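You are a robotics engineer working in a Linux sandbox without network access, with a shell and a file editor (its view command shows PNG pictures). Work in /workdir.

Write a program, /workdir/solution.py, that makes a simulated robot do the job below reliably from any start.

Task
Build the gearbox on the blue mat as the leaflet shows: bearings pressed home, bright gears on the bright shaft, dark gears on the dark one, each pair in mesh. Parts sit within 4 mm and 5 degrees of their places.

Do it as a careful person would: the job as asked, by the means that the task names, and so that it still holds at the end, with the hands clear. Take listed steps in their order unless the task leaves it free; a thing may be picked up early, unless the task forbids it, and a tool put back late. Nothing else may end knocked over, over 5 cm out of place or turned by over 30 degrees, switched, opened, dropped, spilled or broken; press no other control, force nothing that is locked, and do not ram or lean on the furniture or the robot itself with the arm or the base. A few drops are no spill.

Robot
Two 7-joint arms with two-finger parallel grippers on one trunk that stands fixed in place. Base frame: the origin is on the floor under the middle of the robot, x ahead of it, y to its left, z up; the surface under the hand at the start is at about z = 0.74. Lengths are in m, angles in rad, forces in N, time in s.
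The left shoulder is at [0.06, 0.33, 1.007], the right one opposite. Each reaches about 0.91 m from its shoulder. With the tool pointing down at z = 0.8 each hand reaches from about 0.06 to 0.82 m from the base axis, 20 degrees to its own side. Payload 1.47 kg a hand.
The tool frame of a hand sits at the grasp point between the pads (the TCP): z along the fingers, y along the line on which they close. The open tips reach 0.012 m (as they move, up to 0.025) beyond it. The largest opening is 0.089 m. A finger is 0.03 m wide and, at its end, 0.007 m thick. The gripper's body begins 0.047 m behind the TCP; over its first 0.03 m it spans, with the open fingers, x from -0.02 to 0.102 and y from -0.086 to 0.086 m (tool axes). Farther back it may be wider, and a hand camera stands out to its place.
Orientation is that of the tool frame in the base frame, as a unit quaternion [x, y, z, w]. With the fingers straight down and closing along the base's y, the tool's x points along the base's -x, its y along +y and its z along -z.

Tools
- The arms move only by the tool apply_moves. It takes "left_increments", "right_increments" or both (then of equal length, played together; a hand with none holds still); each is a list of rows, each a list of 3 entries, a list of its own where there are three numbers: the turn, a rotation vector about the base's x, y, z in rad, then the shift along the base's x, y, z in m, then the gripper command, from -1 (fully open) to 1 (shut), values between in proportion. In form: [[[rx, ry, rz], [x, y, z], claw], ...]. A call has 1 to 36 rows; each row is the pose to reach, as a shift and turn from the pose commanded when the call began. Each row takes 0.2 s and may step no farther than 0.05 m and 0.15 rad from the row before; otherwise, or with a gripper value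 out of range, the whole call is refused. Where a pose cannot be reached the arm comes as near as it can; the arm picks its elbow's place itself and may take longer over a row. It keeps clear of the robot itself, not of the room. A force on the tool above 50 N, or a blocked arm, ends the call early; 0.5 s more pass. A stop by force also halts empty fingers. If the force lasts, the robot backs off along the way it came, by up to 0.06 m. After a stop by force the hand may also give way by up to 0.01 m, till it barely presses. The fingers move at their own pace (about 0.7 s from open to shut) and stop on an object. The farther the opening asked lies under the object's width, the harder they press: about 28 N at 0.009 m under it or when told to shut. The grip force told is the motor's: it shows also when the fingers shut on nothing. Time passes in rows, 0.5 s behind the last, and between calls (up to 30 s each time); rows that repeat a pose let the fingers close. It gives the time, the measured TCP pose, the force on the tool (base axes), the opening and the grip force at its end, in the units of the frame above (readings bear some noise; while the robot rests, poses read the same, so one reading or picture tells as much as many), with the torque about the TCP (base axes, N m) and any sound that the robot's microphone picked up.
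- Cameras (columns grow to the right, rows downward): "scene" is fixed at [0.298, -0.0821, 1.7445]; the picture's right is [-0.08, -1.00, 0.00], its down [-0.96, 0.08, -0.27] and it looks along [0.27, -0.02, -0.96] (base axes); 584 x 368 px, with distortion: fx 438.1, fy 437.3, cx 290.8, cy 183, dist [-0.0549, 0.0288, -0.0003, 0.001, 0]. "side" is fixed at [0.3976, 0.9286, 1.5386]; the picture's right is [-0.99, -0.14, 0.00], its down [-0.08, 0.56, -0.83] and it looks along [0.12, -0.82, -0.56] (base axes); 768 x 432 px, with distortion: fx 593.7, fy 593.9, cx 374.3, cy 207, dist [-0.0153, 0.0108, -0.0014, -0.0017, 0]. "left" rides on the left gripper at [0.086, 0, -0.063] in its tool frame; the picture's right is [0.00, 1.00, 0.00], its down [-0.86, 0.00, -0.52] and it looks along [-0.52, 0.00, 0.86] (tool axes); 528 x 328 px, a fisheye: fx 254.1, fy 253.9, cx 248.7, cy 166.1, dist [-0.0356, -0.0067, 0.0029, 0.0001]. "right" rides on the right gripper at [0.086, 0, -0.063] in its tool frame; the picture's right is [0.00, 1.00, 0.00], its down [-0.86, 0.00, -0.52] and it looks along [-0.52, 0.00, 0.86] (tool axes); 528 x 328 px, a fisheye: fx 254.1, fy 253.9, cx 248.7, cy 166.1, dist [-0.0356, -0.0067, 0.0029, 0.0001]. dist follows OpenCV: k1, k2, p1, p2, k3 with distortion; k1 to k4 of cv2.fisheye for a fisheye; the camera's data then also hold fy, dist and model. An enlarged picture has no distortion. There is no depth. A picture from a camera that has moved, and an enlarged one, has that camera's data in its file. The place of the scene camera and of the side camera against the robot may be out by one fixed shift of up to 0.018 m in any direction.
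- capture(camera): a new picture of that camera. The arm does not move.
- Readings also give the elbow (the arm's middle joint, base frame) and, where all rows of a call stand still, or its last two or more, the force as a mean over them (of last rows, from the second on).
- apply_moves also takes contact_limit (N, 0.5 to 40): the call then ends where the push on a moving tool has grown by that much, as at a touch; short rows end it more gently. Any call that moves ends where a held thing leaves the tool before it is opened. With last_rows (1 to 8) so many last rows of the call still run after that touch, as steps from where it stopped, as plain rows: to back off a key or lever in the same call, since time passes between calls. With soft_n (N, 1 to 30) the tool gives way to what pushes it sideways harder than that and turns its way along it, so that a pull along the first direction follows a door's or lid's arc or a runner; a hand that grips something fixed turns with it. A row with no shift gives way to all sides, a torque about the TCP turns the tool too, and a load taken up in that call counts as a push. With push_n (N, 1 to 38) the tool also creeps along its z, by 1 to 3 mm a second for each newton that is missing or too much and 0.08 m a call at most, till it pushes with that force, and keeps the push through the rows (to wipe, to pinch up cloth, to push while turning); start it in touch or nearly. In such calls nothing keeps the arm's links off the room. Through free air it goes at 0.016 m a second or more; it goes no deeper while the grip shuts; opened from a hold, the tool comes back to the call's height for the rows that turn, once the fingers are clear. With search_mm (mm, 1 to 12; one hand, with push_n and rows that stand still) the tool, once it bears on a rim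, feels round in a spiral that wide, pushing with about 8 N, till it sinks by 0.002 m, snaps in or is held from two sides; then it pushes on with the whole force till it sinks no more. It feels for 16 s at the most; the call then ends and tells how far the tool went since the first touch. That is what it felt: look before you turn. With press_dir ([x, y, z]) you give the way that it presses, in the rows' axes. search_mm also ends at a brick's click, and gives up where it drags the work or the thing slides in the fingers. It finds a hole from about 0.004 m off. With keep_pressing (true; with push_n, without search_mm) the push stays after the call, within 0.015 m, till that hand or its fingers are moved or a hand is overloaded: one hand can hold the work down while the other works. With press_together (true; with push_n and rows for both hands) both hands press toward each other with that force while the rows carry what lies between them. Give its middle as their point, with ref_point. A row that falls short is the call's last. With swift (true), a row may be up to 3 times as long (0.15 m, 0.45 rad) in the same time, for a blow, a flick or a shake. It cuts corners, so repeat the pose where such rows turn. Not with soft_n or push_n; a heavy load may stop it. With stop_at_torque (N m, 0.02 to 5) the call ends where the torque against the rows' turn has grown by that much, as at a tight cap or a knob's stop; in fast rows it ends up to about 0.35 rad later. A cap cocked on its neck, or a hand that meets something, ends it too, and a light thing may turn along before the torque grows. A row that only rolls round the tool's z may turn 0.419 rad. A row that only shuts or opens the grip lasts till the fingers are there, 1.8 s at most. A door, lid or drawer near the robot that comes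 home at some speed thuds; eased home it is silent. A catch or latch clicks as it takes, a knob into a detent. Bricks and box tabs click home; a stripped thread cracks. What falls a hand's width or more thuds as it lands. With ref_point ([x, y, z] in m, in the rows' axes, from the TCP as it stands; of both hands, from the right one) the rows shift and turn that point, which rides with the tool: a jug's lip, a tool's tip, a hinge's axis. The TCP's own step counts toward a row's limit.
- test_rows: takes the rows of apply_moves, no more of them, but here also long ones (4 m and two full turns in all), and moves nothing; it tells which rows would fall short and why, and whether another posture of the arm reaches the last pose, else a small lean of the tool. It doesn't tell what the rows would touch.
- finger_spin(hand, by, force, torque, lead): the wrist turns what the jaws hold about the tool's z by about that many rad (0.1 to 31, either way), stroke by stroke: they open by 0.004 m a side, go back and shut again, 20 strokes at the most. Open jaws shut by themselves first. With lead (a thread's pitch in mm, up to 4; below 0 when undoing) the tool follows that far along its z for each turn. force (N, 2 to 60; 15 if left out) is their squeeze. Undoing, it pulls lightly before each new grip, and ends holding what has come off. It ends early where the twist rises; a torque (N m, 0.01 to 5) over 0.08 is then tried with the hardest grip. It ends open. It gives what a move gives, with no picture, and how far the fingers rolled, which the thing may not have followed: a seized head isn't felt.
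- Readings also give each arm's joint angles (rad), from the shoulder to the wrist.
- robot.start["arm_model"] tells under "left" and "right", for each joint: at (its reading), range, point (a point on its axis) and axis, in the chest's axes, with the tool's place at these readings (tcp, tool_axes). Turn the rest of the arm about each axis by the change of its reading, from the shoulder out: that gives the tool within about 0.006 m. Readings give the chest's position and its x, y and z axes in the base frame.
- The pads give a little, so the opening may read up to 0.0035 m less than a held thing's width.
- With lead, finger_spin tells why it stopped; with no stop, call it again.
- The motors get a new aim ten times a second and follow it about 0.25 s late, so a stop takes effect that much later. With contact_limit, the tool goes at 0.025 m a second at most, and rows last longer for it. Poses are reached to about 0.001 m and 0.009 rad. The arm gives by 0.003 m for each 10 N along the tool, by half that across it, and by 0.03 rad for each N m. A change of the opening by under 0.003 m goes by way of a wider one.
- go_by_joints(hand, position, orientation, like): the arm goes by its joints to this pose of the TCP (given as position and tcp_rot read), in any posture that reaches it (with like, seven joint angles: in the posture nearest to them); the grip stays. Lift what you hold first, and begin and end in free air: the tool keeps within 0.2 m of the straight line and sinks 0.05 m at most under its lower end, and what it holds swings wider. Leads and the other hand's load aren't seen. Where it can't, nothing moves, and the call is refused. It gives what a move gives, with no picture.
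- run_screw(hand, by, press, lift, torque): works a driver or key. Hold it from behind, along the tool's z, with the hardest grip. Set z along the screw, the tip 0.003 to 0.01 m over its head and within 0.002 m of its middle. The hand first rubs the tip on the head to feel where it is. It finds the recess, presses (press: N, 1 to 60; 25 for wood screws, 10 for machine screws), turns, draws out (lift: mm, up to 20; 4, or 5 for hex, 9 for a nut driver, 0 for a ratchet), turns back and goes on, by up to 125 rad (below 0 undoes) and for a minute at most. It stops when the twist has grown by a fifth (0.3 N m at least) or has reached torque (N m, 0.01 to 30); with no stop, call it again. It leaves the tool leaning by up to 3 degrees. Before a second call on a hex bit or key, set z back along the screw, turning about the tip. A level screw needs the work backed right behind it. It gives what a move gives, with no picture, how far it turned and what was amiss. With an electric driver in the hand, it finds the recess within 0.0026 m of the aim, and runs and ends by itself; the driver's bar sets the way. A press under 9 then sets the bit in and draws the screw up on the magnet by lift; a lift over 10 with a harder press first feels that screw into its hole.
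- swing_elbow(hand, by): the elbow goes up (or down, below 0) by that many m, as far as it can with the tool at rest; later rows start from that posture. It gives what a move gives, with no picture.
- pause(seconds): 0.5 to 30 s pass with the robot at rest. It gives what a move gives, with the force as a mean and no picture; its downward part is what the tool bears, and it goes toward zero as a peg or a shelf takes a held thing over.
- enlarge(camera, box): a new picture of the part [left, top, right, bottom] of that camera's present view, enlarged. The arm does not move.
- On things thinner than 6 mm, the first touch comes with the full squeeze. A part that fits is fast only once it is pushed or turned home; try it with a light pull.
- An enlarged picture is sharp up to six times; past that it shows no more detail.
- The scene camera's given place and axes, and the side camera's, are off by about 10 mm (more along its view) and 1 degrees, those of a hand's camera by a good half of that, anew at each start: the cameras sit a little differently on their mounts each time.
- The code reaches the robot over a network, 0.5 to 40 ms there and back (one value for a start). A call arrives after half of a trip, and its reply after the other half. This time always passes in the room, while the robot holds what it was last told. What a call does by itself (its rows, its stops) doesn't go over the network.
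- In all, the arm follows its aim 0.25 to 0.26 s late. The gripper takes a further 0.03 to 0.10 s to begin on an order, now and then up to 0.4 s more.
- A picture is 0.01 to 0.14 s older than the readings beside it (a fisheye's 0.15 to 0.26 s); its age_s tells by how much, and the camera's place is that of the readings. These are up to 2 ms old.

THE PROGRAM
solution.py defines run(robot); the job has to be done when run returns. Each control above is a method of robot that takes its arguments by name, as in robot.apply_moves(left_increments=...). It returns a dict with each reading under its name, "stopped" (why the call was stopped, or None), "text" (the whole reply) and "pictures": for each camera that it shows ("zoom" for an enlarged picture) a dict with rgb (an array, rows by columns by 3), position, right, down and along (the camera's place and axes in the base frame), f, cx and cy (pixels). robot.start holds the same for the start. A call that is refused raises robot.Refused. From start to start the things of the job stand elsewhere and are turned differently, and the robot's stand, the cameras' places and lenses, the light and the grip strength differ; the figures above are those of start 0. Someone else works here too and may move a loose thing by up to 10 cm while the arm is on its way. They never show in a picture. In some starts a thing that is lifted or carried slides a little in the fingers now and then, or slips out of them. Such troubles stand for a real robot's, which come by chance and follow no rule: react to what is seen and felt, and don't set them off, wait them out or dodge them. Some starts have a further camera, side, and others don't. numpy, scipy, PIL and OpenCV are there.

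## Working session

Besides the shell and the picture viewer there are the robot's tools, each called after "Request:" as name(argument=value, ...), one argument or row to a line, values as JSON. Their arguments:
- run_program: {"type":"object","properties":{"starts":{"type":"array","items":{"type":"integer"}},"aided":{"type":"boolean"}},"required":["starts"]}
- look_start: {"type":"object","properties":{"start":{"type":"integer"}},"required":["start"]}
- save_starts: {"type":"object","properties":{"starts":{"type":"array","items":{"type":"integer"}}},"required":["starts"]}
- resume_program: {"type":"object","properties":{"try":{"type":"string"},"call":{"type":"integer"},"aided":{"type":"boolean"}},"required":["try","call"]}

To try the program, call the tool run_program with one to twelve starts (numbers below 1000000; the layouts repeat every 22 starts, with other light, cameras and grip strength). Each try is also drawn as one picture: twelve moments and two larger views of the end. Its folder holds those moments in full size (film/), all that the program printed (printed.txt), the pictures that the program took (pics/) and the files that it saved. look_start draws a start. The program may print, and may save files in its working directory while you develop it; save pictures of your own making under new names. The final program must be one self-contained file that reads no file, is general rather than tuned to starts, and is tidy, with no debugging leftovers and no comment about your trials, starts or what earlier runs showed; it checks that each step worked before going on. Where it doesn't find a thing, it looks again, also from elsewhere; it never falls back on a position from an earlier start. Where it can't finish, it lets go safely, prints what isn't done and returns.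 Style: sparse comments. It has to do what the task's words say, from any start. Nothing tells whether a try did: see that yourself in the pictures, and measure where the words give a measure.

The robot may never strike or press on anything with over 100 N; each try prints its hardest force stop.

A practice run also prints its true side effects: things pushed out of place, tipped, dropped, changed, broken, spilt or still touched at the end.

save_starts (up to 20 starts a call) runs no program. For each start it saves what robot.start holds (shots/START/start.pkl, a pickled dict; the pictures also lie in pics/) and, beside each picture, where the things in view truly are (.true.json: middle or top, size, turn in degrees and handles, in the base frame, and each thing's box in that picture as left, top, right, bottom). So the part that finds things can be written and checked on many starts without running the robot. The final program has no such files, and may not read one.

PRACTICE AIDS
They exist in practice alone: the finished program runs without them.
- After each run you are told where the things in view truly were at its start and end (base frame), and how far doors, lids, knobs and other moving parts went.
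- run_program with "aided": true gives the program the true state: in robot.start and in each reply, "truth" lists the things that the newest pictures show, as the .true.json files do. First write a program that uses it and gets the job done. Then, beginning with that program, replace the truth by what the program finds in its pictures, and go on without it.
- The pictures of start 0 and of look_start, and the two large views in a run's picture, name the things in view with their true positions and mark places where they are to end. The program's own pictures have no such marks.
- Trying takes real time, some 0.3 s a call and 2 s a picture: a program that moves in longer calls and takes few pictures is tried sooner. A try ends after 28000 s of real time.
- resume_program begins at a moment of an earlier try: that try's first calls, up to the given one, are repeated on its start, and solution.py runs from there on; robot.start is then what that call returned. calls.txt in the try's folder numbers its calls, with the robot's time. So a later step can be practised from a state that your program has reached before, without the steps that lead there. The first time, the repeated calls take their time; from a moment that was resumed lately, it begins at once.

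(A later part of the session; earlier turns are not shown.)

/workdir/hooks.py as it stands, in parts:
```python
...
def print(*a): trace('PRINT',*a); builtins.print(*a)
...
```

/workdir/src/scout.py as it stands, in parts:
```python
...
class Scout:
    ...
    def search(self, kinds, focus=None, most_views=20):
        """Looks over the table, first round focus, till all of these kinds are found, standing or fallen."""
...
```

```bash
cd /workdir; cat src/sight.py
```

```text
PLAN_STEP = 0.0008
LEAST_TINTS = {"red": (0.07, -0.033, -0.037), "seal": (0.036, -0.016, -0.02), "gold": (0.036, 0.014, -0.05),
               "green": (-0.04, 0.05, -0.01), "blue": (-0.06, -0.012, 0.072)}


def ways(shifts=(), turns=()):
    """The freedoms of a fit: shifts and turns, each as large as is to be expected."""
    return np.array([(*shift, 0, 0, 0) for shift in shifts] + [(0, 0, 0, *turn) for turn in turns])


def ways_on_table(part):
    return ways(0.003 * np.eye(3)[:2], [] if part.upright else [0.06 * UP])


def ways_in_space(part):
    return ways(0.004 * np.eye(3), 0.1 * frame_of(part.axis).T[:2])


def peaks(score, count):
    cells = np.argwhere((score == cv2.dilate(score, np.ones((9, 9)))) & (score > 0.15))
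    return sorted(map(tuple, cells), key=lambda cell: -score[cell])[:count]


def ramp(value, low, high):
    return float(np.clip((value - low) / (high - low), 0, 1))


def colour_match(colour, samples):
    levels, tints = samples[:2].mean(1), samples / (samples.sum(1, keepdims=True) + 1e-6) - 1 / 3
    if colour not in LEAST_TINTS:
        shade = ramp(levels.min(), 0.62, 0.8) if colour == "steel" else ramp(levels[0], 0.82, 0.7) * ramp(levels[0], 0.25, 0.35)
        return shade * ramp(norm(tints).max(), 0.05, 0.03)
    least = np.array(LEAST_TINTS[colour])
    amounts = tints @ least / (least @ least)
    ends = ramp(amounts[2] / max(amounts[:2].min(), 1e-6), 1, 0.7) if len(amounts) > 2 else ramp(levels[0], 0.45, 0.6)
    return ramp(amounts[:2].min(), 0.4, 0.9) * ramp(unit(tints[:2].mean(0)) @ unit(least), 0.86, 0.95) * ends


def tooth_match(part, picture):
    teeth = part.kind.teeth
    colours = picture.sample(picture.smooth, picture.project(part.ring(0.9 * teeth, 9.5, 8 * teeth)[0]))
    power = (abs(np.fft.rfft(colours, axis=0) / len(colours)) ** 2).sum(1)
    return min(1.0, 0.4 + 1.2 * math.sqrt(power[teeth] / (power[8:teeth + 8].sum() + 0.005)))


def paint_match(part, picture):
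    """From 0 to 1: how well the colour of the face or the flank is the kind's."""
    kind, sight = part.kind, unit(picture.eye - part.centre)
    if not kind.long and sight @ part.axis < 0:
        part = part.flipped()
    matches = []
    if sight @ part.axis > 0.4:
        matches.append(colour_match(kind.colour, np.array([picture.colour(part.ring(*ring)[0]) for ring in kind.paint])))
    if kind is DARK_SHAFT or (not part.upright and (kind.slender or kind is COLLAR)):
        line, across = segment(part.at(0.3 * kind.height), part.at(0.8 * kind.height), 20)[0], unit(np.cross(part.axis, sight))
        for side in (-0.6, 0, 0.6) if kind.colour == "steel" else (0,):
            out = kind.holds[0][0] * MM * (side * across + math.sqrt(1 - side ** 2) * np.cross(across, part.axis))
            matches.append(colour_match(kind.colour, picture.colour(line + out)[None]))
    return max(matches, default=0.6)


def seen_outline(bench, part, picture, known=None, close=False):
    """The part's edges that the picture shows; None if too few."""
    points, tangents, sides = part.outline(picture.eye, close)
    shown = (sides >= 0) & picture.shows(picture.project(points)) & picture.past_fingers(points)
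    if not shown.any() or (part.upright and not picture.shows(picture.project(part.at(part.kind.height)))):
        return None
    shown[shown] = ~bench.hidden(points[shown], picture.eye, known)
    return (points[shown], tangents[shown], sides[shown]) if shown.sum() > (0.55 if part.upright else 0.35) * (sides >= 0).sum() else None


def fit_shape(bench, part, pictures, freedoms, known=None, span=0.0, close=False):
    """The part moved till its edges lie on those of the pictures, with a score from 0 to 1 for each that shows it; or None."""
    seen = {picture: seen_outline(bench, part, picture, known, close) for picture in pictures}
    pictures = [picture for picture in pictures if seen[picture] is not None]
    if not pictures:
        return None
    centre, start = part.centre, np.zeros(6)

    def outline(amounts, picture):
        change, (points, tangents, _) = start + amounts @ freedoms, seen[picture]
        turn = turn_of(change[3:])
        return centre + change[:3] + (points - centre) @ turn.T, tangents @ turn.T

    if span:
        shifts = square_grid(0, span, 0.0008).reshape(-1, 3)[:, :2] @ unit(freedoms[:2, :3])
        points, tangents, _ = seen[pictures[0]]
        start[:3] = shifts[pictures[0].edge_support(points[::2] + shifts[:, None], tangents[::2], 0.0009).mean(1).argmax()]
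    scale = pictures[0].focus[0] / norm(pictures[0].eye - centre)
    widths = (0.001, 0.0006) if len(freedoms) < 3 else (0.002, 0.0012, 0.0007)
    amounts = fit_edges(pictures, outline, np.zeros(len(freedoms)), np.ones(len(freedoms)), [max(1.5, width * scale) for width in widths + (0.0003,) * close])
    sights = []
    for picture in pictures:
        support, sides = picture.edge_support(*outline(amounts, picture), 0.0007), seen[picture][2]
        weakest = min([support[sides == side].mean() for side in range(4) if (sides == side).sum() > 5] + [1])
        sights.append((max(support.mean() if part.upright else (support.mean() + weakest) / 2, 0), picture.eye))
    change = start + amounts @ freedoms
    return replace(part.moved(change[:3], change[3:]), sights=tuple(sights))


def sighted(bench, part, pictures, freedoms, known=None, span=0.0):
    """As fit_shape, the scores also weighed by colour and teeth."""
    part = fit_shape(bench, part, pictures, freedoms, known, span)
    if part is not None:
        showing = [picture for picture in pictures if any(np.array_equal(picture.eye, eye) for _, eye in part.sights)]
        paint = np.mean([paint_match(part, each) * (tooth_match(part, each) if part.kind.teeth and part.upright else 1) for each in showing])
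        part.sights = tuple((score * paint, eye) for score, eye in part.sights)
    return part


def fair_sight(part, picture):
    sight = picture.eye - part.centre
    return norm(sight) < 0.52 and unit(sight)[2] > 0.6


def clashes(part, other):
    balls = part.balls()
    return (other.gap(balls[:, :3]) - balls[:, 3]).min() < -0.005 or part.gap(other.centre) < -0.003


# ---- parts that stand on the table

def standing_guesses(bench, picture, kinds):
    middle = at_height(picture.middle(), bench.case.pose[2])
    cells = square_grid(middle, min(0.2, 0.7 * norm(middle - picture.eye) * picture.size[0] / picture.focus[0]), PLAN_STEP)
    support = cv2.resize(bench.support(cells[1::3, 1::3]), cells.shape[:2], interpolation=cv2.INTER_NEAREST)
    feet, fields, guesses = cells + np.nan_to_num(support)[..., None] * MM * UP, {}, []
    for kind in kinds:
        if kind in (BRIGHT_SHAFT, DARK_SHAFT, SPINDLE):
            guesses += bench.rack_places(kind)
        if kind in (BRIGHT_SHAFT, DARK_SHAFT):
            continue
        level = kind.marks[0][1]
        if round(level / 3) not in fields:
            fields[round(level / 3)] = picture.plan_edges(feet + level * MM * UP)
        rings = joined([circle(0, radius * MM, 64) for radius, height in kind.marks if abs(height - level) < 2])
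        score = match(fields[round(level / 3)], *rings, PLAN_STEP) * np.isfinite(support)
        guesses += [Part(kind, feet[cell].copy(), UP) for cell in peaks(score, 16 if kind.slender else 4)]
    return guesses


def recheck(bench, picture):
    """Corrects the known standing parts by a picture, and forgets those that it shows are not there."""
    for part in sorted((each for each in bench.loose if each.upright), key=lambda each: each.score):
        found = sighted(bench, part, [picture], ways_on_table(part), part, 0.004) if fair_sight(part, picture) else None
        if found is None:
            continue
        if found.score < (0.15 if part.sure else 0.24):
            bench.loose.remove(part)
            continue
        if norm(picture.eye - part.centre) < 1.2 * min(norm(eye - part.centre) for _, eye in part.sights) + 0.05:
            part.foot, part.axis = found.foot, found.axis
        part.sights += found.sights


def discover(bench, picture, kinds):
    """Adds the standing parts that a picture shows, in place of weaker ones at the same spot."""
    found = []
    for guess in standing_guesses(bench, picture, kinds):
        rivals = [part for part in bench.loose if clashes(guess, part)]
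        if any(part.sights[-1][0] > 0.6 or (part.kind == guess.kind and norm(part.foot - guess.foot) < 0.002) for part in rivals):
            continue
        if fair_sight(guess, picture) and paint_match(guess, picture) > 0.15:
            found.append(sighted(bench, guess, [picture], ways_on_table(guess), next(iter(rivals), None), 0.007 * guess.kind.long))
    for part in sorted((each for each in found if each and each.score > 0.33), key=lambda each: -each.score):
        rivals = [other for other in bench.loose if clashes(part, other)]
        if all(part.score > other.score + 0.1 * other.sure for other in rivals) and not any(clashes(part, other) for other in bench.fitted):
            if (rivals or seen_outline(bench, part, picture) is not None) and (part.kind.long or bench.fixture_gap(part.skin()).min() > -0.004):
                bench.loose = [other for other in bench.loose if other not in rivals] + [part]


# ---- parts that lie anyhow

def aspects(kind):
    """Axes, in a camera's frame, for all the ways that a kind can look."""
    reach, axes = max(kind.height / 2, kind.radius), []
    for tilt in (0.6, 0.9, 1.15, 1.57) if kind.slender else (0.2, 0.55, 0.8, 1.0, 1.2, 1.45):
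        count = min(math.ceil(2 * reach * math.sin(tilt)), 72 if kind.slender else 20)
        axes += list(heading(around(count)) * math.sin(tilt) - math.cos(tilt) * UP)
    return np.array(axes)


def in_sight(bench, guess, picture, known=None):
    near = guess.centre + 0.015 * unit(picture.eye - guess.centre)
    return fair_sight(guess, picture) and picture.shows(picture.project(near), 10) and not bench.hidden(near[None], picture.eye, known)[0]


def fallen_guesses(bench, picture, kind, count=6):
    """Poses in which the picture may show the part; their depth and their slope toward the eye are rough."""
    middle, axes, stride = picture.middle() - picture.eye, aspects(kind), 3 if kind.long else 2
    view, pixel = frame_of(unit(middle)), 0.0007 / norm(middle)
    angles = square_grid(0, math.atan(0.55 * picture.size[0] / picture.focus[0]), pixel)
    rays = (angles * np.sinc(norm(angles) / math.pi)[..., None] + np.cos(norm(angles))[..., None] * UP) @ view.T
    field, pad = picture.plan_edges(picture.eye + rays, True), 130
    maps = [np.maximum(field @ way - 0.6 * norm(field), 0) for way in doubled(heading(around(12) / 2)).astype(np.float32)]
    maps = np.array([cv2.GaussianBlur(cv2.dilate(each, np.ones((3, 3))), (0, 0), 0.5 * stride) for each in maps]) / 0.4
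    maps = np.pad(maps - 0.8 * cv2.GaussianBlur(maps.mean(0), (0, 0), 4), ((0, 0), (pad, pad), (pad, pad)))
    points, tangents, sides = (values[:, ::2] for values in Part(kind, -axes * kind.height / 2 * MM, axes).outline(-0.3 * UP))
    channels = np.round(np.arctan2(-tangents[..., 1], tangents[..., 0]) / math.pi * 12).astype(int) % 12
    busy = cv2.GaussianBlur(norm(field), (0, 0), kind.radius)[::stride, ::stride] > 0.03
    found = []
    for distance in norm(middle) * 0.93 ** np.arange(-3, 7):
        centres, likely = picture.eye + distance * rays[::stride, ::stride], busy.copy()
        likely[busy] = abs(bench.solid_gap(centres[busy]) - 0.01) < 0.019
        cells = np.ravel_multi_index(stride * np.argwhere(likely).T + pad, maps.shape[1:])
        offsets = np.clip(np.round(points[..., :2] / distance / pixel).astype(int), -pad, pad) @ [maps.shape[2], 1] + channels * maps[0].size
        scores = []
        for offset, side in zip(offsets, sides):
            members = (side[side >= 0, None] == np.unique(side[side >= 0])).astype(np.float32)
            means = maps.ravel()[cells[:, None] + offset[side >= 0]] @ (members / members.sum(0))
            scores.append(0.75 * means.mean(1) + 0.25 * means.min(1))
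        best, which = np.zeros(busy.shape), np.zeros(busy.shape, int)
        best[likely], which[likely] = np.max(scores, 0), np.argmax(scores, 0)
        for cell in peaks(best, 2 * count):
            axis = view @ frame_of(unit(centres[cell] - picture.eye) @ view) @ axes[which[cell]]
            guess = Part(kind, centres[cell] - axis * kind.height / 2 * MM, axis)
            if in_sight(bench, guess, picture):
                found.append((best[cell] * (0.3 + paint_match(guess, picture)), guess))
    guesses = []
    for _, guess in sorted(found, key=lambda each: -each[0]):
        if all(norm(unit(guess.centre - picture.eye) - unit(other.centre - picture.eye)) > 0.025 for other in guesses):
            guesses.append(guess)
    return guesses[:count]


def best_pose(part, pictures, changes):
    """Of these changes (shift, turn) to a part's pose, the one whose edges the pictures bear out best."""
    moved, total = part.moved(changes[:, :3], changes[:, 3:]), 0
    for picture in pictures:
        points, tangents, sides = (values[:, ::3] for values in moved.outline(picture.eye))
        shown = (sides >= 0) & picture.shows(picture.project(points)) & picture.past_fingers(points)
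        total = total + (picture.edge_support(points, tangents, crisp=True) * shown).sum(1) / (shown.sum(1) + 8)
    return replace(moved, foot=moved.foot[total.argmax()], axis=moved.axis[total.argmax()])


def lattice(*spans):
    """All sums of one step out of each span; a span is a change and the multiples of it."""
    return sum(np.multiply.outer(steps, change) for (change, _), steps in zip(spans, np.meshgrid(*(span[1] for span in spans)))).reshape(-1, 6)


def free_fit(bench, guess, pictures, known):
    kind, ray = guess.kind, unit(guess.centre - pictures[0].eye)
    depth, slope = ways([ray], [unit(np.cross(guess.axis, ray))])
    part = best_pose(guess, pictures, lattice((depth, np.arange(-0.03, 0.031, 0.003)), (slope, np.arange(-1.7, 1.71, 0.1 if kind.long else 0.2))))
    scatter = np.random.default_rng(0).normal(size=(250, 5)) * [1, 1, 1, *[1 if kind.long else 2.5] * 2]
    scatter[0] = 0
    for size in (0.5, 0.35, 0.2):
        part = best_pose(part, pictures, size * scatter @ ways_in_space(part))
        if kind.long:
            part = best_pose(part, pictures, lattice((ways([part.axis])[0], np.arange(-0.024, 0.025, 0.0008))))
    part = fit_shape(bench, part if kind.long or part.axis[2] > 0 else part.flipped(), pictures, ways_in_space(part), known)
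    return part and sighted(bench, part, pictures, ways_in_space(part), known)


def level_fits(bench, part, pictures, known):
    """The part standing or lying on the level that it is nearest to."""
    tilt = 0 if part.upright else part.kind.lying_tilt
    axis = math.sin(tilt) * unit(part.axis * [1, 1, 0]) + math.cos(tilt) * UP
    for level in {0, np.nan_to_num(bench.support(part.centre[None])[0])}:
        centre = at_height(part.centre, bench.case.pose[2] + level * MM + part.kind.ride(tilt))
        if abs(centre[2] - part.centre[2]) < 0.006:
            guess = Part(part.kind, centre - axis * part.kind.height / 2 * MM, axis)
            yield sighted(bench, guess, pictures, ways_on_table(guess), known, 0.003)


def placed_in_space(bench, guess, pictures, known=None):
    """A rough guess fitted to all the pictures that show it; None unless it rests on something."""
    pictures = [each for each in pictures if in_sight(bench, guess, each, known)][:4]
    if len(pictures) < 2:
        return None
    fits = [free_fit(bench, start, pictures, known) for start in (guess, guess.flipped())[:1 + guess.kind.long]]
    free = max(filter(None, fits), key=lambda fit: fit.score, default=None)
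    if free is None:
        return None
    fits = [(0.05 + fit.score, fit) for fit in level_fits(bench, free, pictures, known) if fit] + [(free.score, free)]
    deepest = 0.012 if bench.in_case(free.centre) else 0.005
    fits = [(score, fit) for score, fit in fits
            if bench.solid_gap(fit.skin(), known).min() > -deepest and bench.footing_gap(fit.skin(), known).min() < 0.005]
    return max(fits, key=lambda each: each[0])[1] if fits else None


def newness(bench, part, earlier):
    """The part with its scores lowered by as much as earlier pictures show of it: then it is only a feature of the fixtures."""
    skin = part.skin()
    if min(bench.fixture_gap(skin).min(), bench.room_gap(skin).min()) > 0.004 and not bench.in_case(part.centre):
        return part
    fits = [fit_shape(bench, part, [picture], 0.3 * ways_in_space(part)) for picture in earlier if in_sight(bench, part, picture)]
    shown = np.mean([fit.score for fit in fits if fit] or [0])
    return replace(part, sights=tuple((score - shown, eye) for score, eye in part.sights))


# ---- a part in the fingers, and in the case

def ways_in_fingers(rotation):
    x, y, z = rotation.T
    return ways([0.002 * x, 0.002 * z, 0.001 * y], [0.03 * y])


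def slipped_pose(bench, load, picture):
    """Of all the ways that a part can have slid and swung between the pads, the one that the picture bears out best."""
    position, rotation = picture.tool()
    closing, fits = rotation[:, 1], []
    lever = load.centre - load.at(np.clip((position + 0.02 * rotation[:, 2] - load.foot) @ load.axis / MM, 0, load.kind.height))
    ahead, down, swing = ways([np.cross(closing, UP), -UP], [closing])
    for first in np.arange(-1.8, 1.8, 0.4):
        angles = first + np.arange(0, 0.4, 0.033 if load.kind.long else 0.08)
        changes = lattice((ahead, np.arange(-0.005, 0.0051, 0.001)), (down, np.arange(-0.004, 0.0131, 0.001)), (swing, angles))
        changes[:, :3] += turn_of(changes[:, 3:]) @ lever - lever
        fits.append(fit_shape(bench, best_pose(load, [picture], changes), [picture], ways_in_fingers(rotation)))
    return max(filter(None, fits), key=lambda fit: fit.score, default=None)


def case_offset(bench, picture, place, load=None, guess=None):
    """How far this place of the case lies from where it is thought to be, as seen in this one picture."""
    guess = np.median(bench.lifts) * UP if guess is None else guess
    points, tangents = bench.case.lay(*joined(rim_holes()))
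    shown = picture.shows(picture.project(points), 8) & picture.past_fingers(points) & ~bench.hidden(points, picture.eye)
    if load is not None:
        shown &= load.gap(sight_lines(points, picture.eye)).min(1) > 0.001
    if shown.sum() < 30:
        return guess

    def holes(change, _):
        return points[shown] + change[:3] + change[3] * np.cross(UP, points[shown] - place), tangents[shown]

    change = fit_edges([picture], holes, np.append(guess, 0), np.array([0.001, 0.001, 0.0005, 0.008]), (6, 3, 2))
    support = picture.edge_support(*holes(change, picture), 0.0005).mean()
    trace("case offset", change * 1e3, shown.sum(), support)
    if support < 0.5 or norm(change[:3]) > 0.003:
        return guess
    bench.lifts.append(change[2])
    return change[:3]


def seen_above(bench, home, picture, most):
    """The part as the picture shows it at its place or up to most above; None if it doesn't."""
    offset, fits = case_offset(bench, picture, home.foot), []
    known = next((part for part in bench.fitted if norm(part.foot - home.foot) < 1e-6), None)
    for high in np.arange(0, most, 0.002):
        fit = fit_shape(bench, home.moved(offset + high * UP), [picture], ways([0.004 * UP, *0.0002 * np.eye(3)[:2]]), known)
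        if fit:
            fits.append((fit.score - 0.05 * (high > 0) - 2 * high, fit.moved(-offset)))
    score, best = max(fits, key=lambda each: each[0], default=(0, None))
    trace("above", best, best and (best.foot - home.foot) * 1e3)
    return best if score > 0.3 and best.foot[2] > home.foot[2] - 0.002 else None


class Coverage:
    """How well the pictures of a search have shown each place of the table."""

    def __init__(self, bench, focus):
        cells = square_grid(bench.mat.spot((-100, 50)), 0.46, 0.02)
        heights, (x, y, _) = bench.support(cells), bench.mat.local(cells)
        if focus is not None:
            heights[bench.in_case(cells)] = RIM
        self.bench, self.pictures = bench, []
        self.cells = cells + (np.nan_to_num(heights)[..., None] + 14) * MM * UP
        self.interest = np.isfinite(heights) * np.clip(1.2 + (MAT_HALF[0] + x) / 180, 0, 1) * np.clip(1 + (MAT_HALF[1] - y) / 120, 0, 1)
        if focus is not None:
            self.interest *= 0.1 + np.exp(-(norm((cells - focus)[..., :2]) / 0.15) ** 2)
        self.unseen = np.ones(heights.shape)

    @property
    def open_share(self):
        return (self.interest * self.unseen).sum() / self.interest.sum()

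    def covers(self, point):
        return norm((self.cells[self.interest > 0] - point)[:, :2]).min() < 0.1

    def add(self, picture):
        self.pictures.append(picture)
        sight = picture.eye - self.cells
        shown = (self.interest > 0) & (norm(sight) < 0.5) & (unit(sight)[..., 2] > 0.65) & picture.past_fingers(self.cells)
        shown &= picture.shows(picture.project(self.cells), 30) & picture.shows(picture.project(self.cells + 0.05 * UP), 10)
        shown[shown] = ~self.bench.hidden(self.cells[shown], picture.eye)
        self.unseen[shown] *= 0.15

    def next_target(self, near, blur):
        gain = cv2.GaussianBlur(self.interest * self.unseen ** 2, (0, 0), blur) * (self.interest > 0)
        target = self.cells[np.unravel_index((gain / (1 + norm(self.cells - near))).argmax(), gain.shape)]
        self.unseen *= 1 - 0.6 * np.exp(-(norm(self.cells - target) / 0.07) ** 2)
        return target
```

```bash
cd /workdir; show(){ f=runs/033_start$1/log.txt; n=$(grep -n "$2" $f | head -1 | cut -d: -f1); sed -n "$((n-$3)),$((n+$4))p" $f | grep -v " search \| case offset\| joints " | cut -c1-210; echo; }; show 4 "sits badly" 14 5; show 21 "sits badly" 14 5; show 10 "no clear way" 8 6; show 21 "did not close" 5 8;  show 11 "did not close" 5 8
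```

```text
904s #596 p168 lowered True 9.34 [ 0.35  0.21 -0.5 ] [ 0.28 -1.25 -0.3 ]
905s #598 p169 load 0.50 0.47 0.48 [-0.1  -0.06  0.1 ] -0.20
907s #600 p170 lowered True 9.22 [-0.78  0.07 -0.5 ] [-0.12 -0.25 -0.14]
908s #602 p171 load 0.50 0.49 0.48 [-0.12 -0.07  0.11] -0.18
911s #604 p172 lowered True 9.49 [ 0.35 -0.64  0.4 ] [-0.44 -0.77 -0.93]
911s #606 p173 load 0.50 0.48 0.49 [-2.6  -0.46  2.05] -1.72
914s #608 p174 lowered True 9.28 [ 0.99 -0.   -0.6 ] [-0.91 -0.56 -0.01]
915s #610 p175 load 0.50 0.00 0.00 [0. 0. 0.] 0.00
915s #612 p177 slipped dowel~@[ 559.1 -101.2  819.7]ax[ 0.7  -0.7  -0.08] s0.23x1 0.26 [-11.01  -0.39 -10.31] -98.46
920s #613 p177 replanned None None
920s #613 p177 PRINT The dowel: it sits badly in the fingers.
921s #615 p178   truth hollow dowel [11.35  1.2  11.17] tilt 0
921s #615 p178 load 0.26 0.33 0.37 [-0.43 -0.3   0.18] -3.50
921s #615 p178 replanned [c2.9 yaw3.67 p-0.13 o14 d6.0] dowel~@[479.  -98.5 745.4]ax[-0.87 -0.5   0.  ]
927s #620 p179   truth hollow dowel [10.15  0.29 11.37] tilt 8
927s #620 p179 load 0.26 0.23 0.31 [-0.1  -0.28 -0.24] -4.83

881s #540 p151 load 0.42 0.40 0.43 [ 0.76 -0.07 -0.7 ] -0.30
884s #542 p152 lowered True 6.84 [-0.49 -0.86 -0.64] [ 0.78  0.79 -0.69]
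884s #544 p153 load 0.42 0.40 0.42 [ 2.66  0.06 -2.92] 5.71
887s #546 p154 lowered True 6.12 [ 0.25  0.14 -1.21] [ 1.19  0.8  -0.06]
887s #548 p155 load 0.42 0.42 0.48 [ 3.4   0.08 -3.9 ] 2.51
890s #550 p156 lowered True 5.48 [-0.52 -0.04  0.44] [0.28 0.69 0.27]
890s #552 p157 load 0.42 0.35 0.35 [-0.09 -0.05  0.44] 2.73
893s #554 p158 lowered True 6.48 [-0.9  -0.52 -0.5 ] [ 1.08  0.69 -0.43]
894s #556 p159 load 0.42 0.40 0.51 [ 2.8   0.22 -3.09] 5.85
898s #557 p159 replanned None None
898s #557 p159 PRINT The dowel: it sits badly in the fingers.
899s #559 p160   truth hollow dowel [-2.39 -0.74  3.83] tilt 0
899s #559 p160 load 0.51 0.34 0.40 [-0.77 -0.02  0.87] 0.59
899s #560 p161   truth hollow dowel [-2.4  -0.74  3.82] tilt 0
899s #561 p162   truth hollow dowel [-2.4  -0.74  3.82] tilt 0
899s #561 p162 slipped dowel@[ 661.6 -231.5  901.9]ax[-0.14  0.25  0.96] s0.48x1 0.26 [-0.09 -0.11  0.8 ] 9.65

860s #504 p138 above collar@[ 603.3 -129.8  837.5] s0.75x1 [-0.12 -0.44 -0.21]
860s #504 p138 STEP collar 0
860s #504 p138 plan collar@[ 898.  -392.1  744.7] s0.74x1 right c5.5 [c4.8 yaw0.39 p0.70 o27 d0.0] [c0.7 yaw4.71 p0.70 o26 d0.0] held[11.  0. 29.] p0.70 out[0. 0.] to [ 604. -169.  833.] t0.00
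873s #509 p139 hover collar@[ 898.7 -393.6  744.8] s0.70x1 [ 0.69 -1.54  0.05]
877s #511 p139 gripped 21.60 22.00 [ 0.1  0.5 -0.9] [-0.23  1.33  0.25  0.76  0.33  0.49  2.26]
877s #512 p140 held [0.42 0.   0.74] look 0.49 [ 4.46 -0.3  -6.16] 2.49
880s #513 p140 PRINT The collar: no clear way for the right arm.
882s #515 p141 load 0.49 0.37 0.50 [ 0.83 -0.56  0.25] 1.20
882s #515 p141 replanned [c0.9 yaw2.75 p0.72 o26 d1.5] collar@[ 489.  -249.8  744.7]
903s #535 p142 load 0.50 0.47 0.50 [ 1.95 -0.12 -2.83] -0.48
907s #536 p142 lowered True 2.00 [-0.19 -1.38 -0.5 ] [ 0.25 -0.63 -0.48]
911s #538 p142 STEP collar 1
913s #540 p143 loose shiftdrum(718,-192)0.65 dowel(559,-470)0.68 dowel(526,-375)0.56 collar(488,-250)0.65

564s #334 p95 loose collar(707,-245)0.90 bblue(446,-233)0.84 dblue(713,76)0.87 dowel(822,-438)0.73 shiftdrum(545,-333)0.60 collar(479,-399)0.91 dgreen(631,112)0.92 dowel(886,-422)0.69
564s #334 p95 plan dgreen@[631.5 111.8 746.2] s0.92x4 right c0.4 [c0.2 yaw0.00 p0.12 o56 d0.0] [c0.2 yaw4.97 p0.12 o51 d0.0] held[ 0.  0. 26.] p0.12 out[0. 0.] to [ 604. -170.  809.] t0.00
569s #337 p96 hover dgreen@[631.6 111.9 746.4] s0.83x1 [0.12 0.05 0.17]
573s #339 p96 gripped 36.00 46.40 [0.5 0.8 0.5] [ 0.7   1.08 -0.04  0.98 -0.04  0.99 -2.44]
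574s #340 p96 PRINT The dark green gear: the fingers did not close on it.
576s #341 p96 STEP dark green gear 1
578s #343 p97 loose collar(707,-245)0.90 bblue(446,-233)0.84 dblue(713,76)0.89 dowel(822,-438)0.73 shiftdrum(545,-333)0.60 collar(479,-399)0.91 dowel(886,-422)0.69 dgreen(617,171)0.88
580s #345 p98 loose collar(707,-245)0.90 bblue(446,-233)0.84 dblue(713,76)0.89 dowel(822,-438)0.73 shiftdrum(545,-333)0.60 collar(479,-399)0.91 dowel(886,-422)0.69 dgreen(618,171)0.92
580s #345 p98 plan dgreen@[618.  170.7 746.2] s0.92x2 right c1.0 [c0.6 yaw0.52 p0.25 o56 d0.0] [c0.4 yaw1.18 p0.25 o51 d0.0] held[ 1.  0. 27.] p0.25 out[0. 0.] to [ 604. -170.  809.] t0.00
587s #347 p99 hover dgreen@[618.  171.1 746.4] s0.87x1 [0.05 0.34 0.17]
591s #349 p99 gripped 46.00 46.40 [-0.4  0.1  0.5] [ 0.77  1.06 -0.03  1.08 -0.04  0.77 -2.88]
591s #350 p100 held [-0.38 -0.    0.46] look 0.85 [-0.93  0.09  0.32] -0.11

354s #194 p57 loose dyellow(499,61)0.96 collar(510,-206)0.94 bblue(429,-34)0.85 dowel(508,-157)0.67 bred(518,-77)0.60 kickpinion(512,-206)0.31? dblue(609,77)0.82 bgreen(684,107)0.63 collar(606,-357)0.96 dowel(5
354s #194 p57 plan bred@[518.3 -77.3 746.2] s0.60x6 right c1.0 [c0.0 yaw0.13 p-0.00 o37 d0.0] [c1.0 yaw0.79 p-0.00 o31 d7.5] held[ 0.  0. 28.] p0.00 out[0. 0.] to [604. -80. 785.] t0.00
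371s #198 p58 hover bred@[518.6 -77.1 746.4] s0.80x1 [0.24 0.13 0.19]
375s #200 p58 gripped 16.80 26.60 [ 0.1  0.4 -0.1] [ 0.44  0.48  0.06  2.02 -0.05  0.65 -2.73]
376s #201 p58 PRINT The bright red gear: the fingers did not close on it.
378s #202 p58 STEP bright red gear 1
386s #205 p59 loose dyellow(499,61)0.96 collar(510,-206)0.94 bblue(429,-35)0.86 dowel(508,-157)0.67 kickpinion(512,-206)0.31? dblue(609,77)0.82 bgreen(684,107)0.63 collar(606,-357)0.96 dowel(546,-412)0.72 shift
388s #207 p60 loose dyellow(499,61)0.96 collar(510,-206)0.94 bblue(430,-33)0.86 dowel(508,-157)0.67 kickpinion(512,-206)0.31? dblue(609,77)0.82 bgreen(684,107)0.63 collar(606,-357)0.96 dowel(546,-412)0.72 shift
388s #207 p60 plan bred@[428.6 -84.6 746.2] s0.78x2 right c0.9 [c0.0 yaw1.05 p-0.00 o37 d0.0] [c0.9 yaw1.05 p-0.00 o31 d7.5] held[ 0.  0. 28.] p0.00 out[0. 0.] to [604. -80. 785.] t0.00
398s #209 p61 hover bred@[428.4 -84.2 746.4] s0.75x1 [-0.16  0.45  0.19]
402s #211 p61 gripped 26.10 26.60 [ 0.1  0.7 -0.3] [ 0.59  0.28  0.01  2.35 -0.01  0.52  2.69]
402s #212 p62   truth bright red-ringed gear [ 2.41 -0.42  0.22] tilt 0
```

```bash
cd /workdir; cat > tmp/pk.py <<'EOF'
import sys,re,glob
for f in sorted(sum([glob.glob(f'/workdir/runs/{r}_start*/log.txt') for r in sys.argv[2:]],[])):
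    cur=None; out=[]
    for l in open(f):
        m=re.search(r'STEP (.*) (\d+)$',l.strip())
        if m:
            cur=m.group(1)
            if sys.argv[1] in cur: out.append('|' if m.group(2)=='0' else '/')
        if cur and sys.argv[1] in cur:
            m=re.search(r'lowered (\w+) ([-\d.]+)',l)
            if m: out.append('%.0f'%float(m.group(2)))
            if 'PRINT The '+cur in l: out.append('<'+l.split(': ')[1].strip()[:18]+'>')
            if 'replanned' in l: out.append('R')
    print(f.split('/')[-2],*out)
EOF
python tmp/pk.py dowel 026 027 028 032 033; f=runs/033_start10/log.txt; n=$(grep -n "would not go in" $f | head -1 | cut -d: -f1); sed -n "$((n-112)),$((n-60))p" $f | cut -c1-150
```

```text
026_start0 | 0 | <there is no room t> / <there is no room t> / <there is no room t> / <there is no room t> / <there is no room t> / <there is no room t> / <there is no room t> / <there is no room t> / <there is no room t> / <there is no room t>
026_start14
026_start2 | 10 0 | R 11 10 10 10 0
026_start3 | 9 10 9 9 9 0 | 9 9 9 9 9 9 9 9 9 9 10 9 9 9 9 10 8 9 9 9 9 9 10 9 9 9 9 10 10 10 9 9 10 10 <it would not go in> R 2 / R 0
026_start7 | 9 0 | 13 8 9 10 10 0
026_start9 | 8 0 | 0
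027_start1 | 8 9 9 9 9 9 0 | 9 10 8 9 0
027_start10
027_start11
027_start4
027_start5
027_start6 | R R <it sits badly in t> R 5 / 1 | 8 9 9 10 0
027_start8 | 0 | 9 9 10 9 0
028_start12 | 7 7 10 9 9 10 0 | R 8 0
028_start13 | 8 10 9 9 9 9 9 9 9 10 9 9 9 0 | 10 9 10 10 0
028_start16 | 7 7 9 0 | 7 6 6 6 6 6 5 6 6 6 6 6 6 6 0
028_start17 | 9 9 9 9 8 10 10 9 9 9 9 9 9 9 10 9 9 9 0 | 0
028_start18 | <there is no room t> / 1 | <there is no room t> / <there is no room t> / <there is no room t> / <there is no room t> / <there is no room t> / <there is no room t> / <there is no room t> / 9 9 10 -0
028_start19 | 9 0 | 8 7 0
028_start20 | 8 10 10 9 9 9 9 10 9 9 9 10 9 9 9 9 10 9 9 0 | 8 R 9 8 10 9 9 9 9 9 8 <it would not go in> R 3 / R 6 0
032_start18 | / 9 9 0 | / / / / R 9 8 8 9 8 9 8 8 0
032_start40 | / 0 | / / / <it slipped in the > R 3 / 10 1
032_start62 | / 9 9 10 9 5 0 | / / / <it was not found.> / / / / / / / R 10 10 10 11 10 11 10 10 10 0
032_start84 | / 9 9 0 | / / / / 1
033_start0 | 8 9 10 9 9 9 9 9 9 8 9 0 | R 1
033_start10 | 9 9 9 9 9 9 9 9 10 8 9 9 9 9 9 9 9 8 8 9 9 9 9 9 9 9 9 9 9 9 8 8 9 9 <it would not go in> R 2 / R 10 9 0 | 11 0
033_start11 | R 7 8 7 7 7 7 8 8 7 8 6 8 7 8 7 7 7 7 8 0 | R 7 7 8 7 7 7 7 7 7 7 8 8 8 8 0
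033_start14 | 8 9 10 1 | 8 9 0
033_start21 | 6 1 | R 6 6 7 6 5 6 R <it sits badly in t> R 3 / 9 10 10 10 0
033_start4 | 9 9 10 9 9 9 9 9 R <it sits badly in t> R 17 / 11 9 9 9 9 9 9 10 10 9 9 10 9 9 9 10 9 0 | R 7 7 7 6 7 0
033_start5 | 0 | 8 0
992s #599 p160 load 0.59 0.22 0.53 [-0.29 -0.02 -0.54] -0.02
992s #601 p162 slipped dowel~@[ 555.3 -103.2  893.6]ax[-0.63  0.08  0.78] s0.62x1 0.29 [-6.29 -0.35  5.67] 41.16
997s #603 p163 case offset [0.09 0.48 0.23 0.46] 90 0.76
1000s #604 p163 lowered True 9.31 [-0.84 -0.29 -0.1 ] [ 1.51 -0.39 -0.35]
1000s #606 p164 load 0.53 0.53 0.53 [ 0.47  0.03 -0.53] -0.02
1000s #607 p165 case offset [ 0.31  0.41  0.14 -0.09] 96 0.80
1003s #608 p165 lowered True 8.80 [-0.63 -0.22  0.  ] [ 0.45 -0.47  0.15]
1004s #610 p166 load 0.53 0.52 0.51 [ 1.55  0.03 -1.41] 1.14
1004s #611 p167 case offset [0.34 0.37 0.22 0.11] 96 0.81
1006s #612 p167 lowered True 8.71 [0.46 0.45 0.2 ] [ 0.74 -0.68  0.07]
1007s #614 p168   truth hollow dowel [1.95 0.93 0.09] tilt 0
1007s #614 p168 load 0.53 0.51 0.52 [ 0.52  0.06 -0.63] -0.01
1007s #615 p169   truth hollow dowel [ 1.95  0.93 -0.  ] tilt 0
1007s #615 p169 case offset [ 0.22  0.29  0.49 -1.48] 96 0.80
1010s #616 p169 lowered True 9.19 [-0.27  0.24  0.4 ] [ 0.68 -0.65 -0.48]
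1010s #618 p170 load 0.53 0.50 0.50 [ 1.08  0.04 -1.06] 0.61
1010s #619 p171 case offset [ 0.51  0.42  0.28 -0.57] 96 0.79
1013s #620 p171 lowered True 9.09 [-0.82 -0.1  -0.3 ] [-0.51 -0.57 -0.08]
1014s #622 p172 load 0.53 0.53 0.53 [ 0.58  0.06 -0.74] -0.08
1014s #623 p173 case offset [ 0.26  0.21  0.53 -0.64] 95 0.83
1016s #624 p173 lowered True 8.60 [-0.12 -0.19 -1.1 ] [ 0.96 -0.45  0.06]
1017s #626 p174 load 0.53 0.53 0.54 [ 0.51  0.06 -0.66] 0.00
1017s #627 p175 case offset [ 0.23  0.24  0.48 -1.98] 94 0.81
1020s #628 p175 lowered True 8.56 [-0.74  0.5  -0.1 ] [ 1.36 -0.48  0.05]
1020s #630 p176 load 0.53 0.52 0.53 [ 0.51  0.05 -0.65] -0.04
1020s #631 p177 case offset [ 0.22  0.23  0.52 -1.24] 99 0.79
1023s #632 p177 lowered True 8.58 [ 0.3  -0.04  0.2 ] [ 0.37 -0.35 -0.02]
1024s #634 p178 load 0.53 0.50 0.50 [ 0.3   0.01 -0.44] -0.16
1024s #635 p179 case offset [0.52 0.52 0.06 0.44] 98 0.79
1026s #636 p179 lowered True 9.54 [-0.05  0.41  0.2 ] [ 0.34 -0.76 -0.41]
1027s #638 p180 load 0.53 0.54 0.56 [ 0.46  0.01 -0.56] -0.05
1027s #639 p181 case offset [ 0.19  0.13  0.56 -0.95] 99 0.82
1030s #640 p181 lowered True 8.24 [ 0.37 -0.25 -0.6 ] [0.38 0.46 0.29]
1030s #642 p182 load 0.53 0.49 0.51 [ 0.46  0.04 -0.61] 0.01
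1030s #643 p183 case offset [ 0.4   0.19  0.36 -0.33] 100 0.79
1033s #644 p183 lowered True 9.02 [ 0.18  0.58 -0.3 ] [ 0.45 -0.46 -0.18]
1034s #646 p184 load 0.53 0.52 0.53 [ 0.52  0.05 -0.7 ] 0.01
1034s #647 p185 case offset [ 0.55  0.43  0.16 -0.13] 97 0.81
1036s #648 p185 lowered True 8.53 [0.21 0.07 0.1 ] [ 0.18 -0.64  0.5 ]
1037s #650 p186   truth hollow dowel [ 1.92  0.22 -0.54] tilt 0
1037s #650 p186 load 0.53 0.51 0.53 [ 0.37  0.01 -0.47] 0.03
1037s #651 p187 case offset [ 0.28  0.23  0.51 -1.8 ] 92 0.83
1040s #652 p187 lowered True 8.95 [-0.79  0.1   0.1 ] [ 0.95 -0.16 -0.46]
1041s #654 p188 load 0.53 0.55 0.56 [ 0.41  0.   -0.52] 0.04
1041s #655 p189 case offset [ 0.3   0.32  0.11 -0.55] 94 0.81
1043s #656 p189 lowered True 9.09 [ 0.19  0.68 -0.2 ] [ 1.07 -0.33 -0.1 ]
1044s #658 p190 load 0.53 0.54 0.56 [ 0.43  0.02 -0.56] 0.02
1044s #659 p191 case offset [ 0.54  0.26  0.29 -0.75] 96 0.82
1046s #660 p191 lowered True 9.07 [ 0.33 -0.55  0.  ] [ 0.58 -0.26 -0.36]
1047s #662 p192 load 0.53 0.50 0.53 [ 0.52  0.05 -0.71] 0.00
1047s #663 p193 case offset [ 0.49  0.38  0.42 -0.76] 97 0.78
1050s #664 p193 lowered True 8.89 [0.39 0.66 0.2 ] [ 0.97 -0.06 -0.13]
1051s #666 p194 load 0.53 0.50 0.54 [ 0.5   0.05 -0.68] 0.07
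```

```bash
cd /workdir; cat src/parts.py
```

```text
@dataclass(frozen=True)
class Kind:
    """A turned part, in mm."""
    name: str
    stack: tuple  # (radius, top) of its cylinders from the foot up
    marks: tuple  # (radius, height) of its round edges, the one to look for first
    colour: str
    paint: tuple  # (radius, height) of circles of that colour; a third one lies just outside it
    holds: tuple  # (radius, height of the finger tips) of the ways to hold it, the best first
    teeth: int = 0
    details: tuple = ()  # more edges, seen only from close by

    @property
    def height(self):
        return self.stack[-1][1]

    @property
    def radius(self):
        return max(self.stack)[0]

    @property
    def slender(self):
        return self.height > 1.9 * self.radius

    @property
    def long(self):
        """The others are alike at both ends."""
        return self.height > 40

    @property
    def lying_tilt(self):
        return math.pi / 2 + (2.5 / (self.height - 23) if (9, 23) in self.stack else 0)

    def cylinders(self):
        return [(radius, low, top) for (radius, top), low in zip(self.stack, [0] + [top for _, top in self.stack])]

    def ride(self, tilt):
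        """The height of its centre when it touches a table at that tilt."""
        return max(radius * math.sin(tilt) + (self.height / 2 - end) * math.cos(tilt) for radius, *ends in self.cylinders() for end in ends) * MM


def band(inner, outer, level):
    return (0.7 * inner + 0.3 * outer, level), (0.3 * inner + 0.7 * outer, level), (outer + 1.4, level)


def gear(name, teeth, colour, hub, ring):
    tip = 0.9 * teeth + 1.8
    return Kind(name, ((hub, 2), (tip, 10), (hub, 12)), ((ring, 10.1), (hub, 10.1), (6.8, 11.5)), colour,
                band(hub, ring, 10.1), ((tip - 0.2, 2.5), (tip - 0.2, 4), (tip - 0.2, 5.5)), teeth)


def shaft(name, stub, length, colour):
    return Kind(name, ((6, stub), (9, 23), (6.5, length)), ((4.6, length), (6.5, length - 2.3), (9, 23), (9, stub), (5.2, 0.5)), colour,
                ((2.5, length),), ((6.5, length - 24), (6.5, length - 14)))


BEARING = Kind("bearing", ((14, 10),), ((11.75, 9.3), (8.1, 9.6), (13.8, 9.7), (6.1, 9.4)), "seal", band(8.2, 11.75, 9.3), ((14, 4.5), (14, 5.5)))
COLLAR = Kind("collar", ((11, 9),), ((11, 8.3), (6.6, 8.3)), "gold", band(6.6, 11, 9), ((11, 2.5), (11, 4.5)), details=((10.35, 9), (7.3, 9)))
DOWEL = Kind("dowel", ((5, 20),), ((5, 19.15), (3.15, 19.15), (5, 0.6)), "steel", ((4.1, 19.7),), ((5, 11), (5, 14)),
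             details=((4.3, 20), (3.85, 20)))
DRUM = Kind("shift drum", ((6, 16), (16, 70), (7, 84)), ((16, 69.3), (6.2, 84), (16, 16.7), (5.6, 0.3)), "steel", ((3, 84), (13.5, 70)),
            ((16, 51), (16, 60), (7, 73)), details=((15.3, 70), (7, 83.2)))
BRIGHT_SHAFT, DARK_SHAFT = shaft("bright shaft", 20, 102, "steel"), shaft("dark shaft", 20, 92, "dark")
SPINDLE = shaft("spindle", 16, 62, "gold")
PINION = replace(gear("kick pinion", 22, "gold", 9.9, 15.4), paint=band(6.6, 9.4, 12))
BRIGHT_GEARS = (replace(gear("bright red gear", 13, "seal", 9, 9), marks=((8.85, 12), (7.35, 12), (6.6, 11.3)), paint=band(7.35, 8.85, 12)),
                gear("bright yellow gear", 17, "gold", 9.3, 12.8), gear("bright green gear", 20, "green", 9.3, 14.75),
                gear("bright blue gear", 23, "blue", 10.4, 15.8))
DARK_GEARS = (gear("dark red gear", 31, "red", 14.4, 20), gear("dark yellow gear", 27, "gold", 12.4, 18),
              gear("dark green gear", 24, "green", 10.9, 16.45), gear("dark blue gear", 21, "blue", 9.3, 14.9))
SIGHT_STEP = math.radians(5)
KIT = [BEARING, COLLAR, DOWEL] * 2 + [DRUM, BRIGHT_SHAFT, DARK_SHAFT, SPINDLE, PINION, *BRIGHT_GEARS, *DARK_GEARS]


def slab_gap(*beyond):
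    """Distance to a solid, from how far a point lies beyond each of its square-set faces."""
    return np.sqrt(sum(np.maximum(v, 0) ** 2 for v in beyond)) + np.minimum(functools.reduce(np.maximum, beyond), 0)


@dataclass(eq=False)
class Part:
    kind: Kind
    foot: np.ndarray
    axis: np.ndarray
    sights: tuple = ()

    @property
    def score(self):
        return np.mean([score for score, _ in self.sights])

    @property
    def sure(self):
        enough = 1 if not self.kind.slender and self.score > 0.45 else 2
        return not self.upright or (len(self.sights) >= enough and self.score > 0.33)

    @property
    def upright(self):
        return self.axis[2] > 0.8

    @property
    def centre(self):
        return self.at(self.kind.height / 2)

    def at(self, height):
        return self.foot + height * MM * self.axis

    def moved(self, shift, turn=(0, 0, 0)):
        axis = turn_of(turn) @ self.axis
        return replace(self, foot=self.centre + shift - axis * self.kind.height / 2 * MM, axis=axis)

    def carried(self, position, rotation):
        return Part(self.kind, position + rotation @ self.foot, rotation @ self.axis)

    def relative(self, position, rotation):
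        return Part(self.kind, (self.foot - position) @ rotation, self.axis @ rotation)

    def differs(self, other):
        return norm(self.centre - other.centre) > 0.0015 or norm(self.axis - other.axis) > (0.02 if self.kind.long else 0.04)

    def gap(self, points):
        offset = (points - self.foot) / MM
        along = offset @ self.axis
        out = np.sqrt(np.maximum((offset ** 2).sum(-1) - along ** 2, 0))
        gaps = [slab_gap(out - radius, abs(along - (low + top) / 2) - (top - low) / 2) for radius, low, top in self.kind.cylinders()]
        return np.min(gaps, 0) * MM

    def ring(self, radius, height, count=32):
        axes, (points, tangents) = frame_of(self.axis).T, circle(height * UP, radius, count)
        return self.foot + points @ axes * MM, tangents @ axes

    def balls(self):
        if not self.kind.slender:
            rim = self.ring(self.kind.radius - 5, self.kind.height / 2, 12)[0]
            return np.column_stack([rim, np.full(12, self.kind.height / 2 * MM)])
        return np.array([(*self.at(height), radius * MM) for radius, low, top in self.kind.cylinders()
                         for height in np.arange(low + min(radius, (top - low) / 2), top, radius)])

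    def flipped(self):
        return replace(self, foot=self.at(self.kind.height), axis=-self.axis)

    def skin(self):
        return np.concatenate([self.ring(radius, height, 16)[0] for radius, low, top in self.kind.cylinders()
                               for height in np.linspace(low, top, 2 + int(top - low) // 8)])

    def outline(self, eye, close=False):
        """Its edges' points, tangents and sides as in edge_pattern; also for a batch of poses."""
        points, tangents, sides = edge_pattern(self.kind, close)
        across = unit(np.cross(self.axis, eye - self.centre + 1e-6))
        axes = np.stack(np.broadcast_arrays(np.cross(across, self.axis), across, self.axis), -2)
        points = self.foot[..., None, :] + points @ axes * MM
        angles = np.arccos(np.clip((unit(eye - points) * self.axis[..., None, :]).sum(-1), -1, 1))
        return points, tangents @ axes, sides[np.round(angles / SIGHT_STEP).astype(int), np.arange(sides.shape[1])]


@functools.lru_cache(maxsize=None)
def edge_pattern(kind, close):
    """A kind's edges, x toward the eye; and at each angle of sight the side (0 to 3) of its image that each bounds, -1 if hidden."""
    marks = [(*mark, 0) for mark in kind.marks] + [(*mark, 0 if close else 0.77) for mark in kind.details]
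    marks += [(radius, kind.height - height, 0.77) for radius, height, _ in marks if not kind.long]
    pieces = [(*circle(height * UP, radius), np.full(32, least)) for radius, height, least in marks]
    for (radius, low, top), side in itertools.product(kind.cylinders(), (-1, 1)):
        count = int(top - low) // (2 if kind.long else 1)
        least = np.resize([0.1, 0.6, 0.35, 0.85] if kind.slender else [0.77], count)
        pieces.append((*segment([0, side * radius, low], [0, side * radius, top], count), least))
    points, tangents, least = joined(pieces)
    sides, solid, offsets = [], Part(kind, np.zeros(3), UP), points - kind.height / 2 * UP
    for angle in np.arange(0, math.pi + SIGHT_STEP / 2, SIGHT_STEP):
        sight, upward = np.array([math.sin(angle), 0, math.cos(angle)]), np.array([-math.cos(angle), 0, math.sin(angle)])
        shown = solid.gap((points[:, None] + np.arange(2, 90, 3)[:, None] * sight) * MM).min(1) > -0.0004
        shown &= (math.sin(min(angle, math.pi / 2)) >= least) & ((abs(tangents @ sight) < 0.78) | (tangents[:, 2] > 0.5))
        sides.append(np.where(shown, np.where(abs(tangents @ upward) > abs(tangents[:, 1]), offsets[:, 1] > 0, 2 + (offsets @ upward > 0)), -1))
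    return points, tangents, np.array(sides)
```

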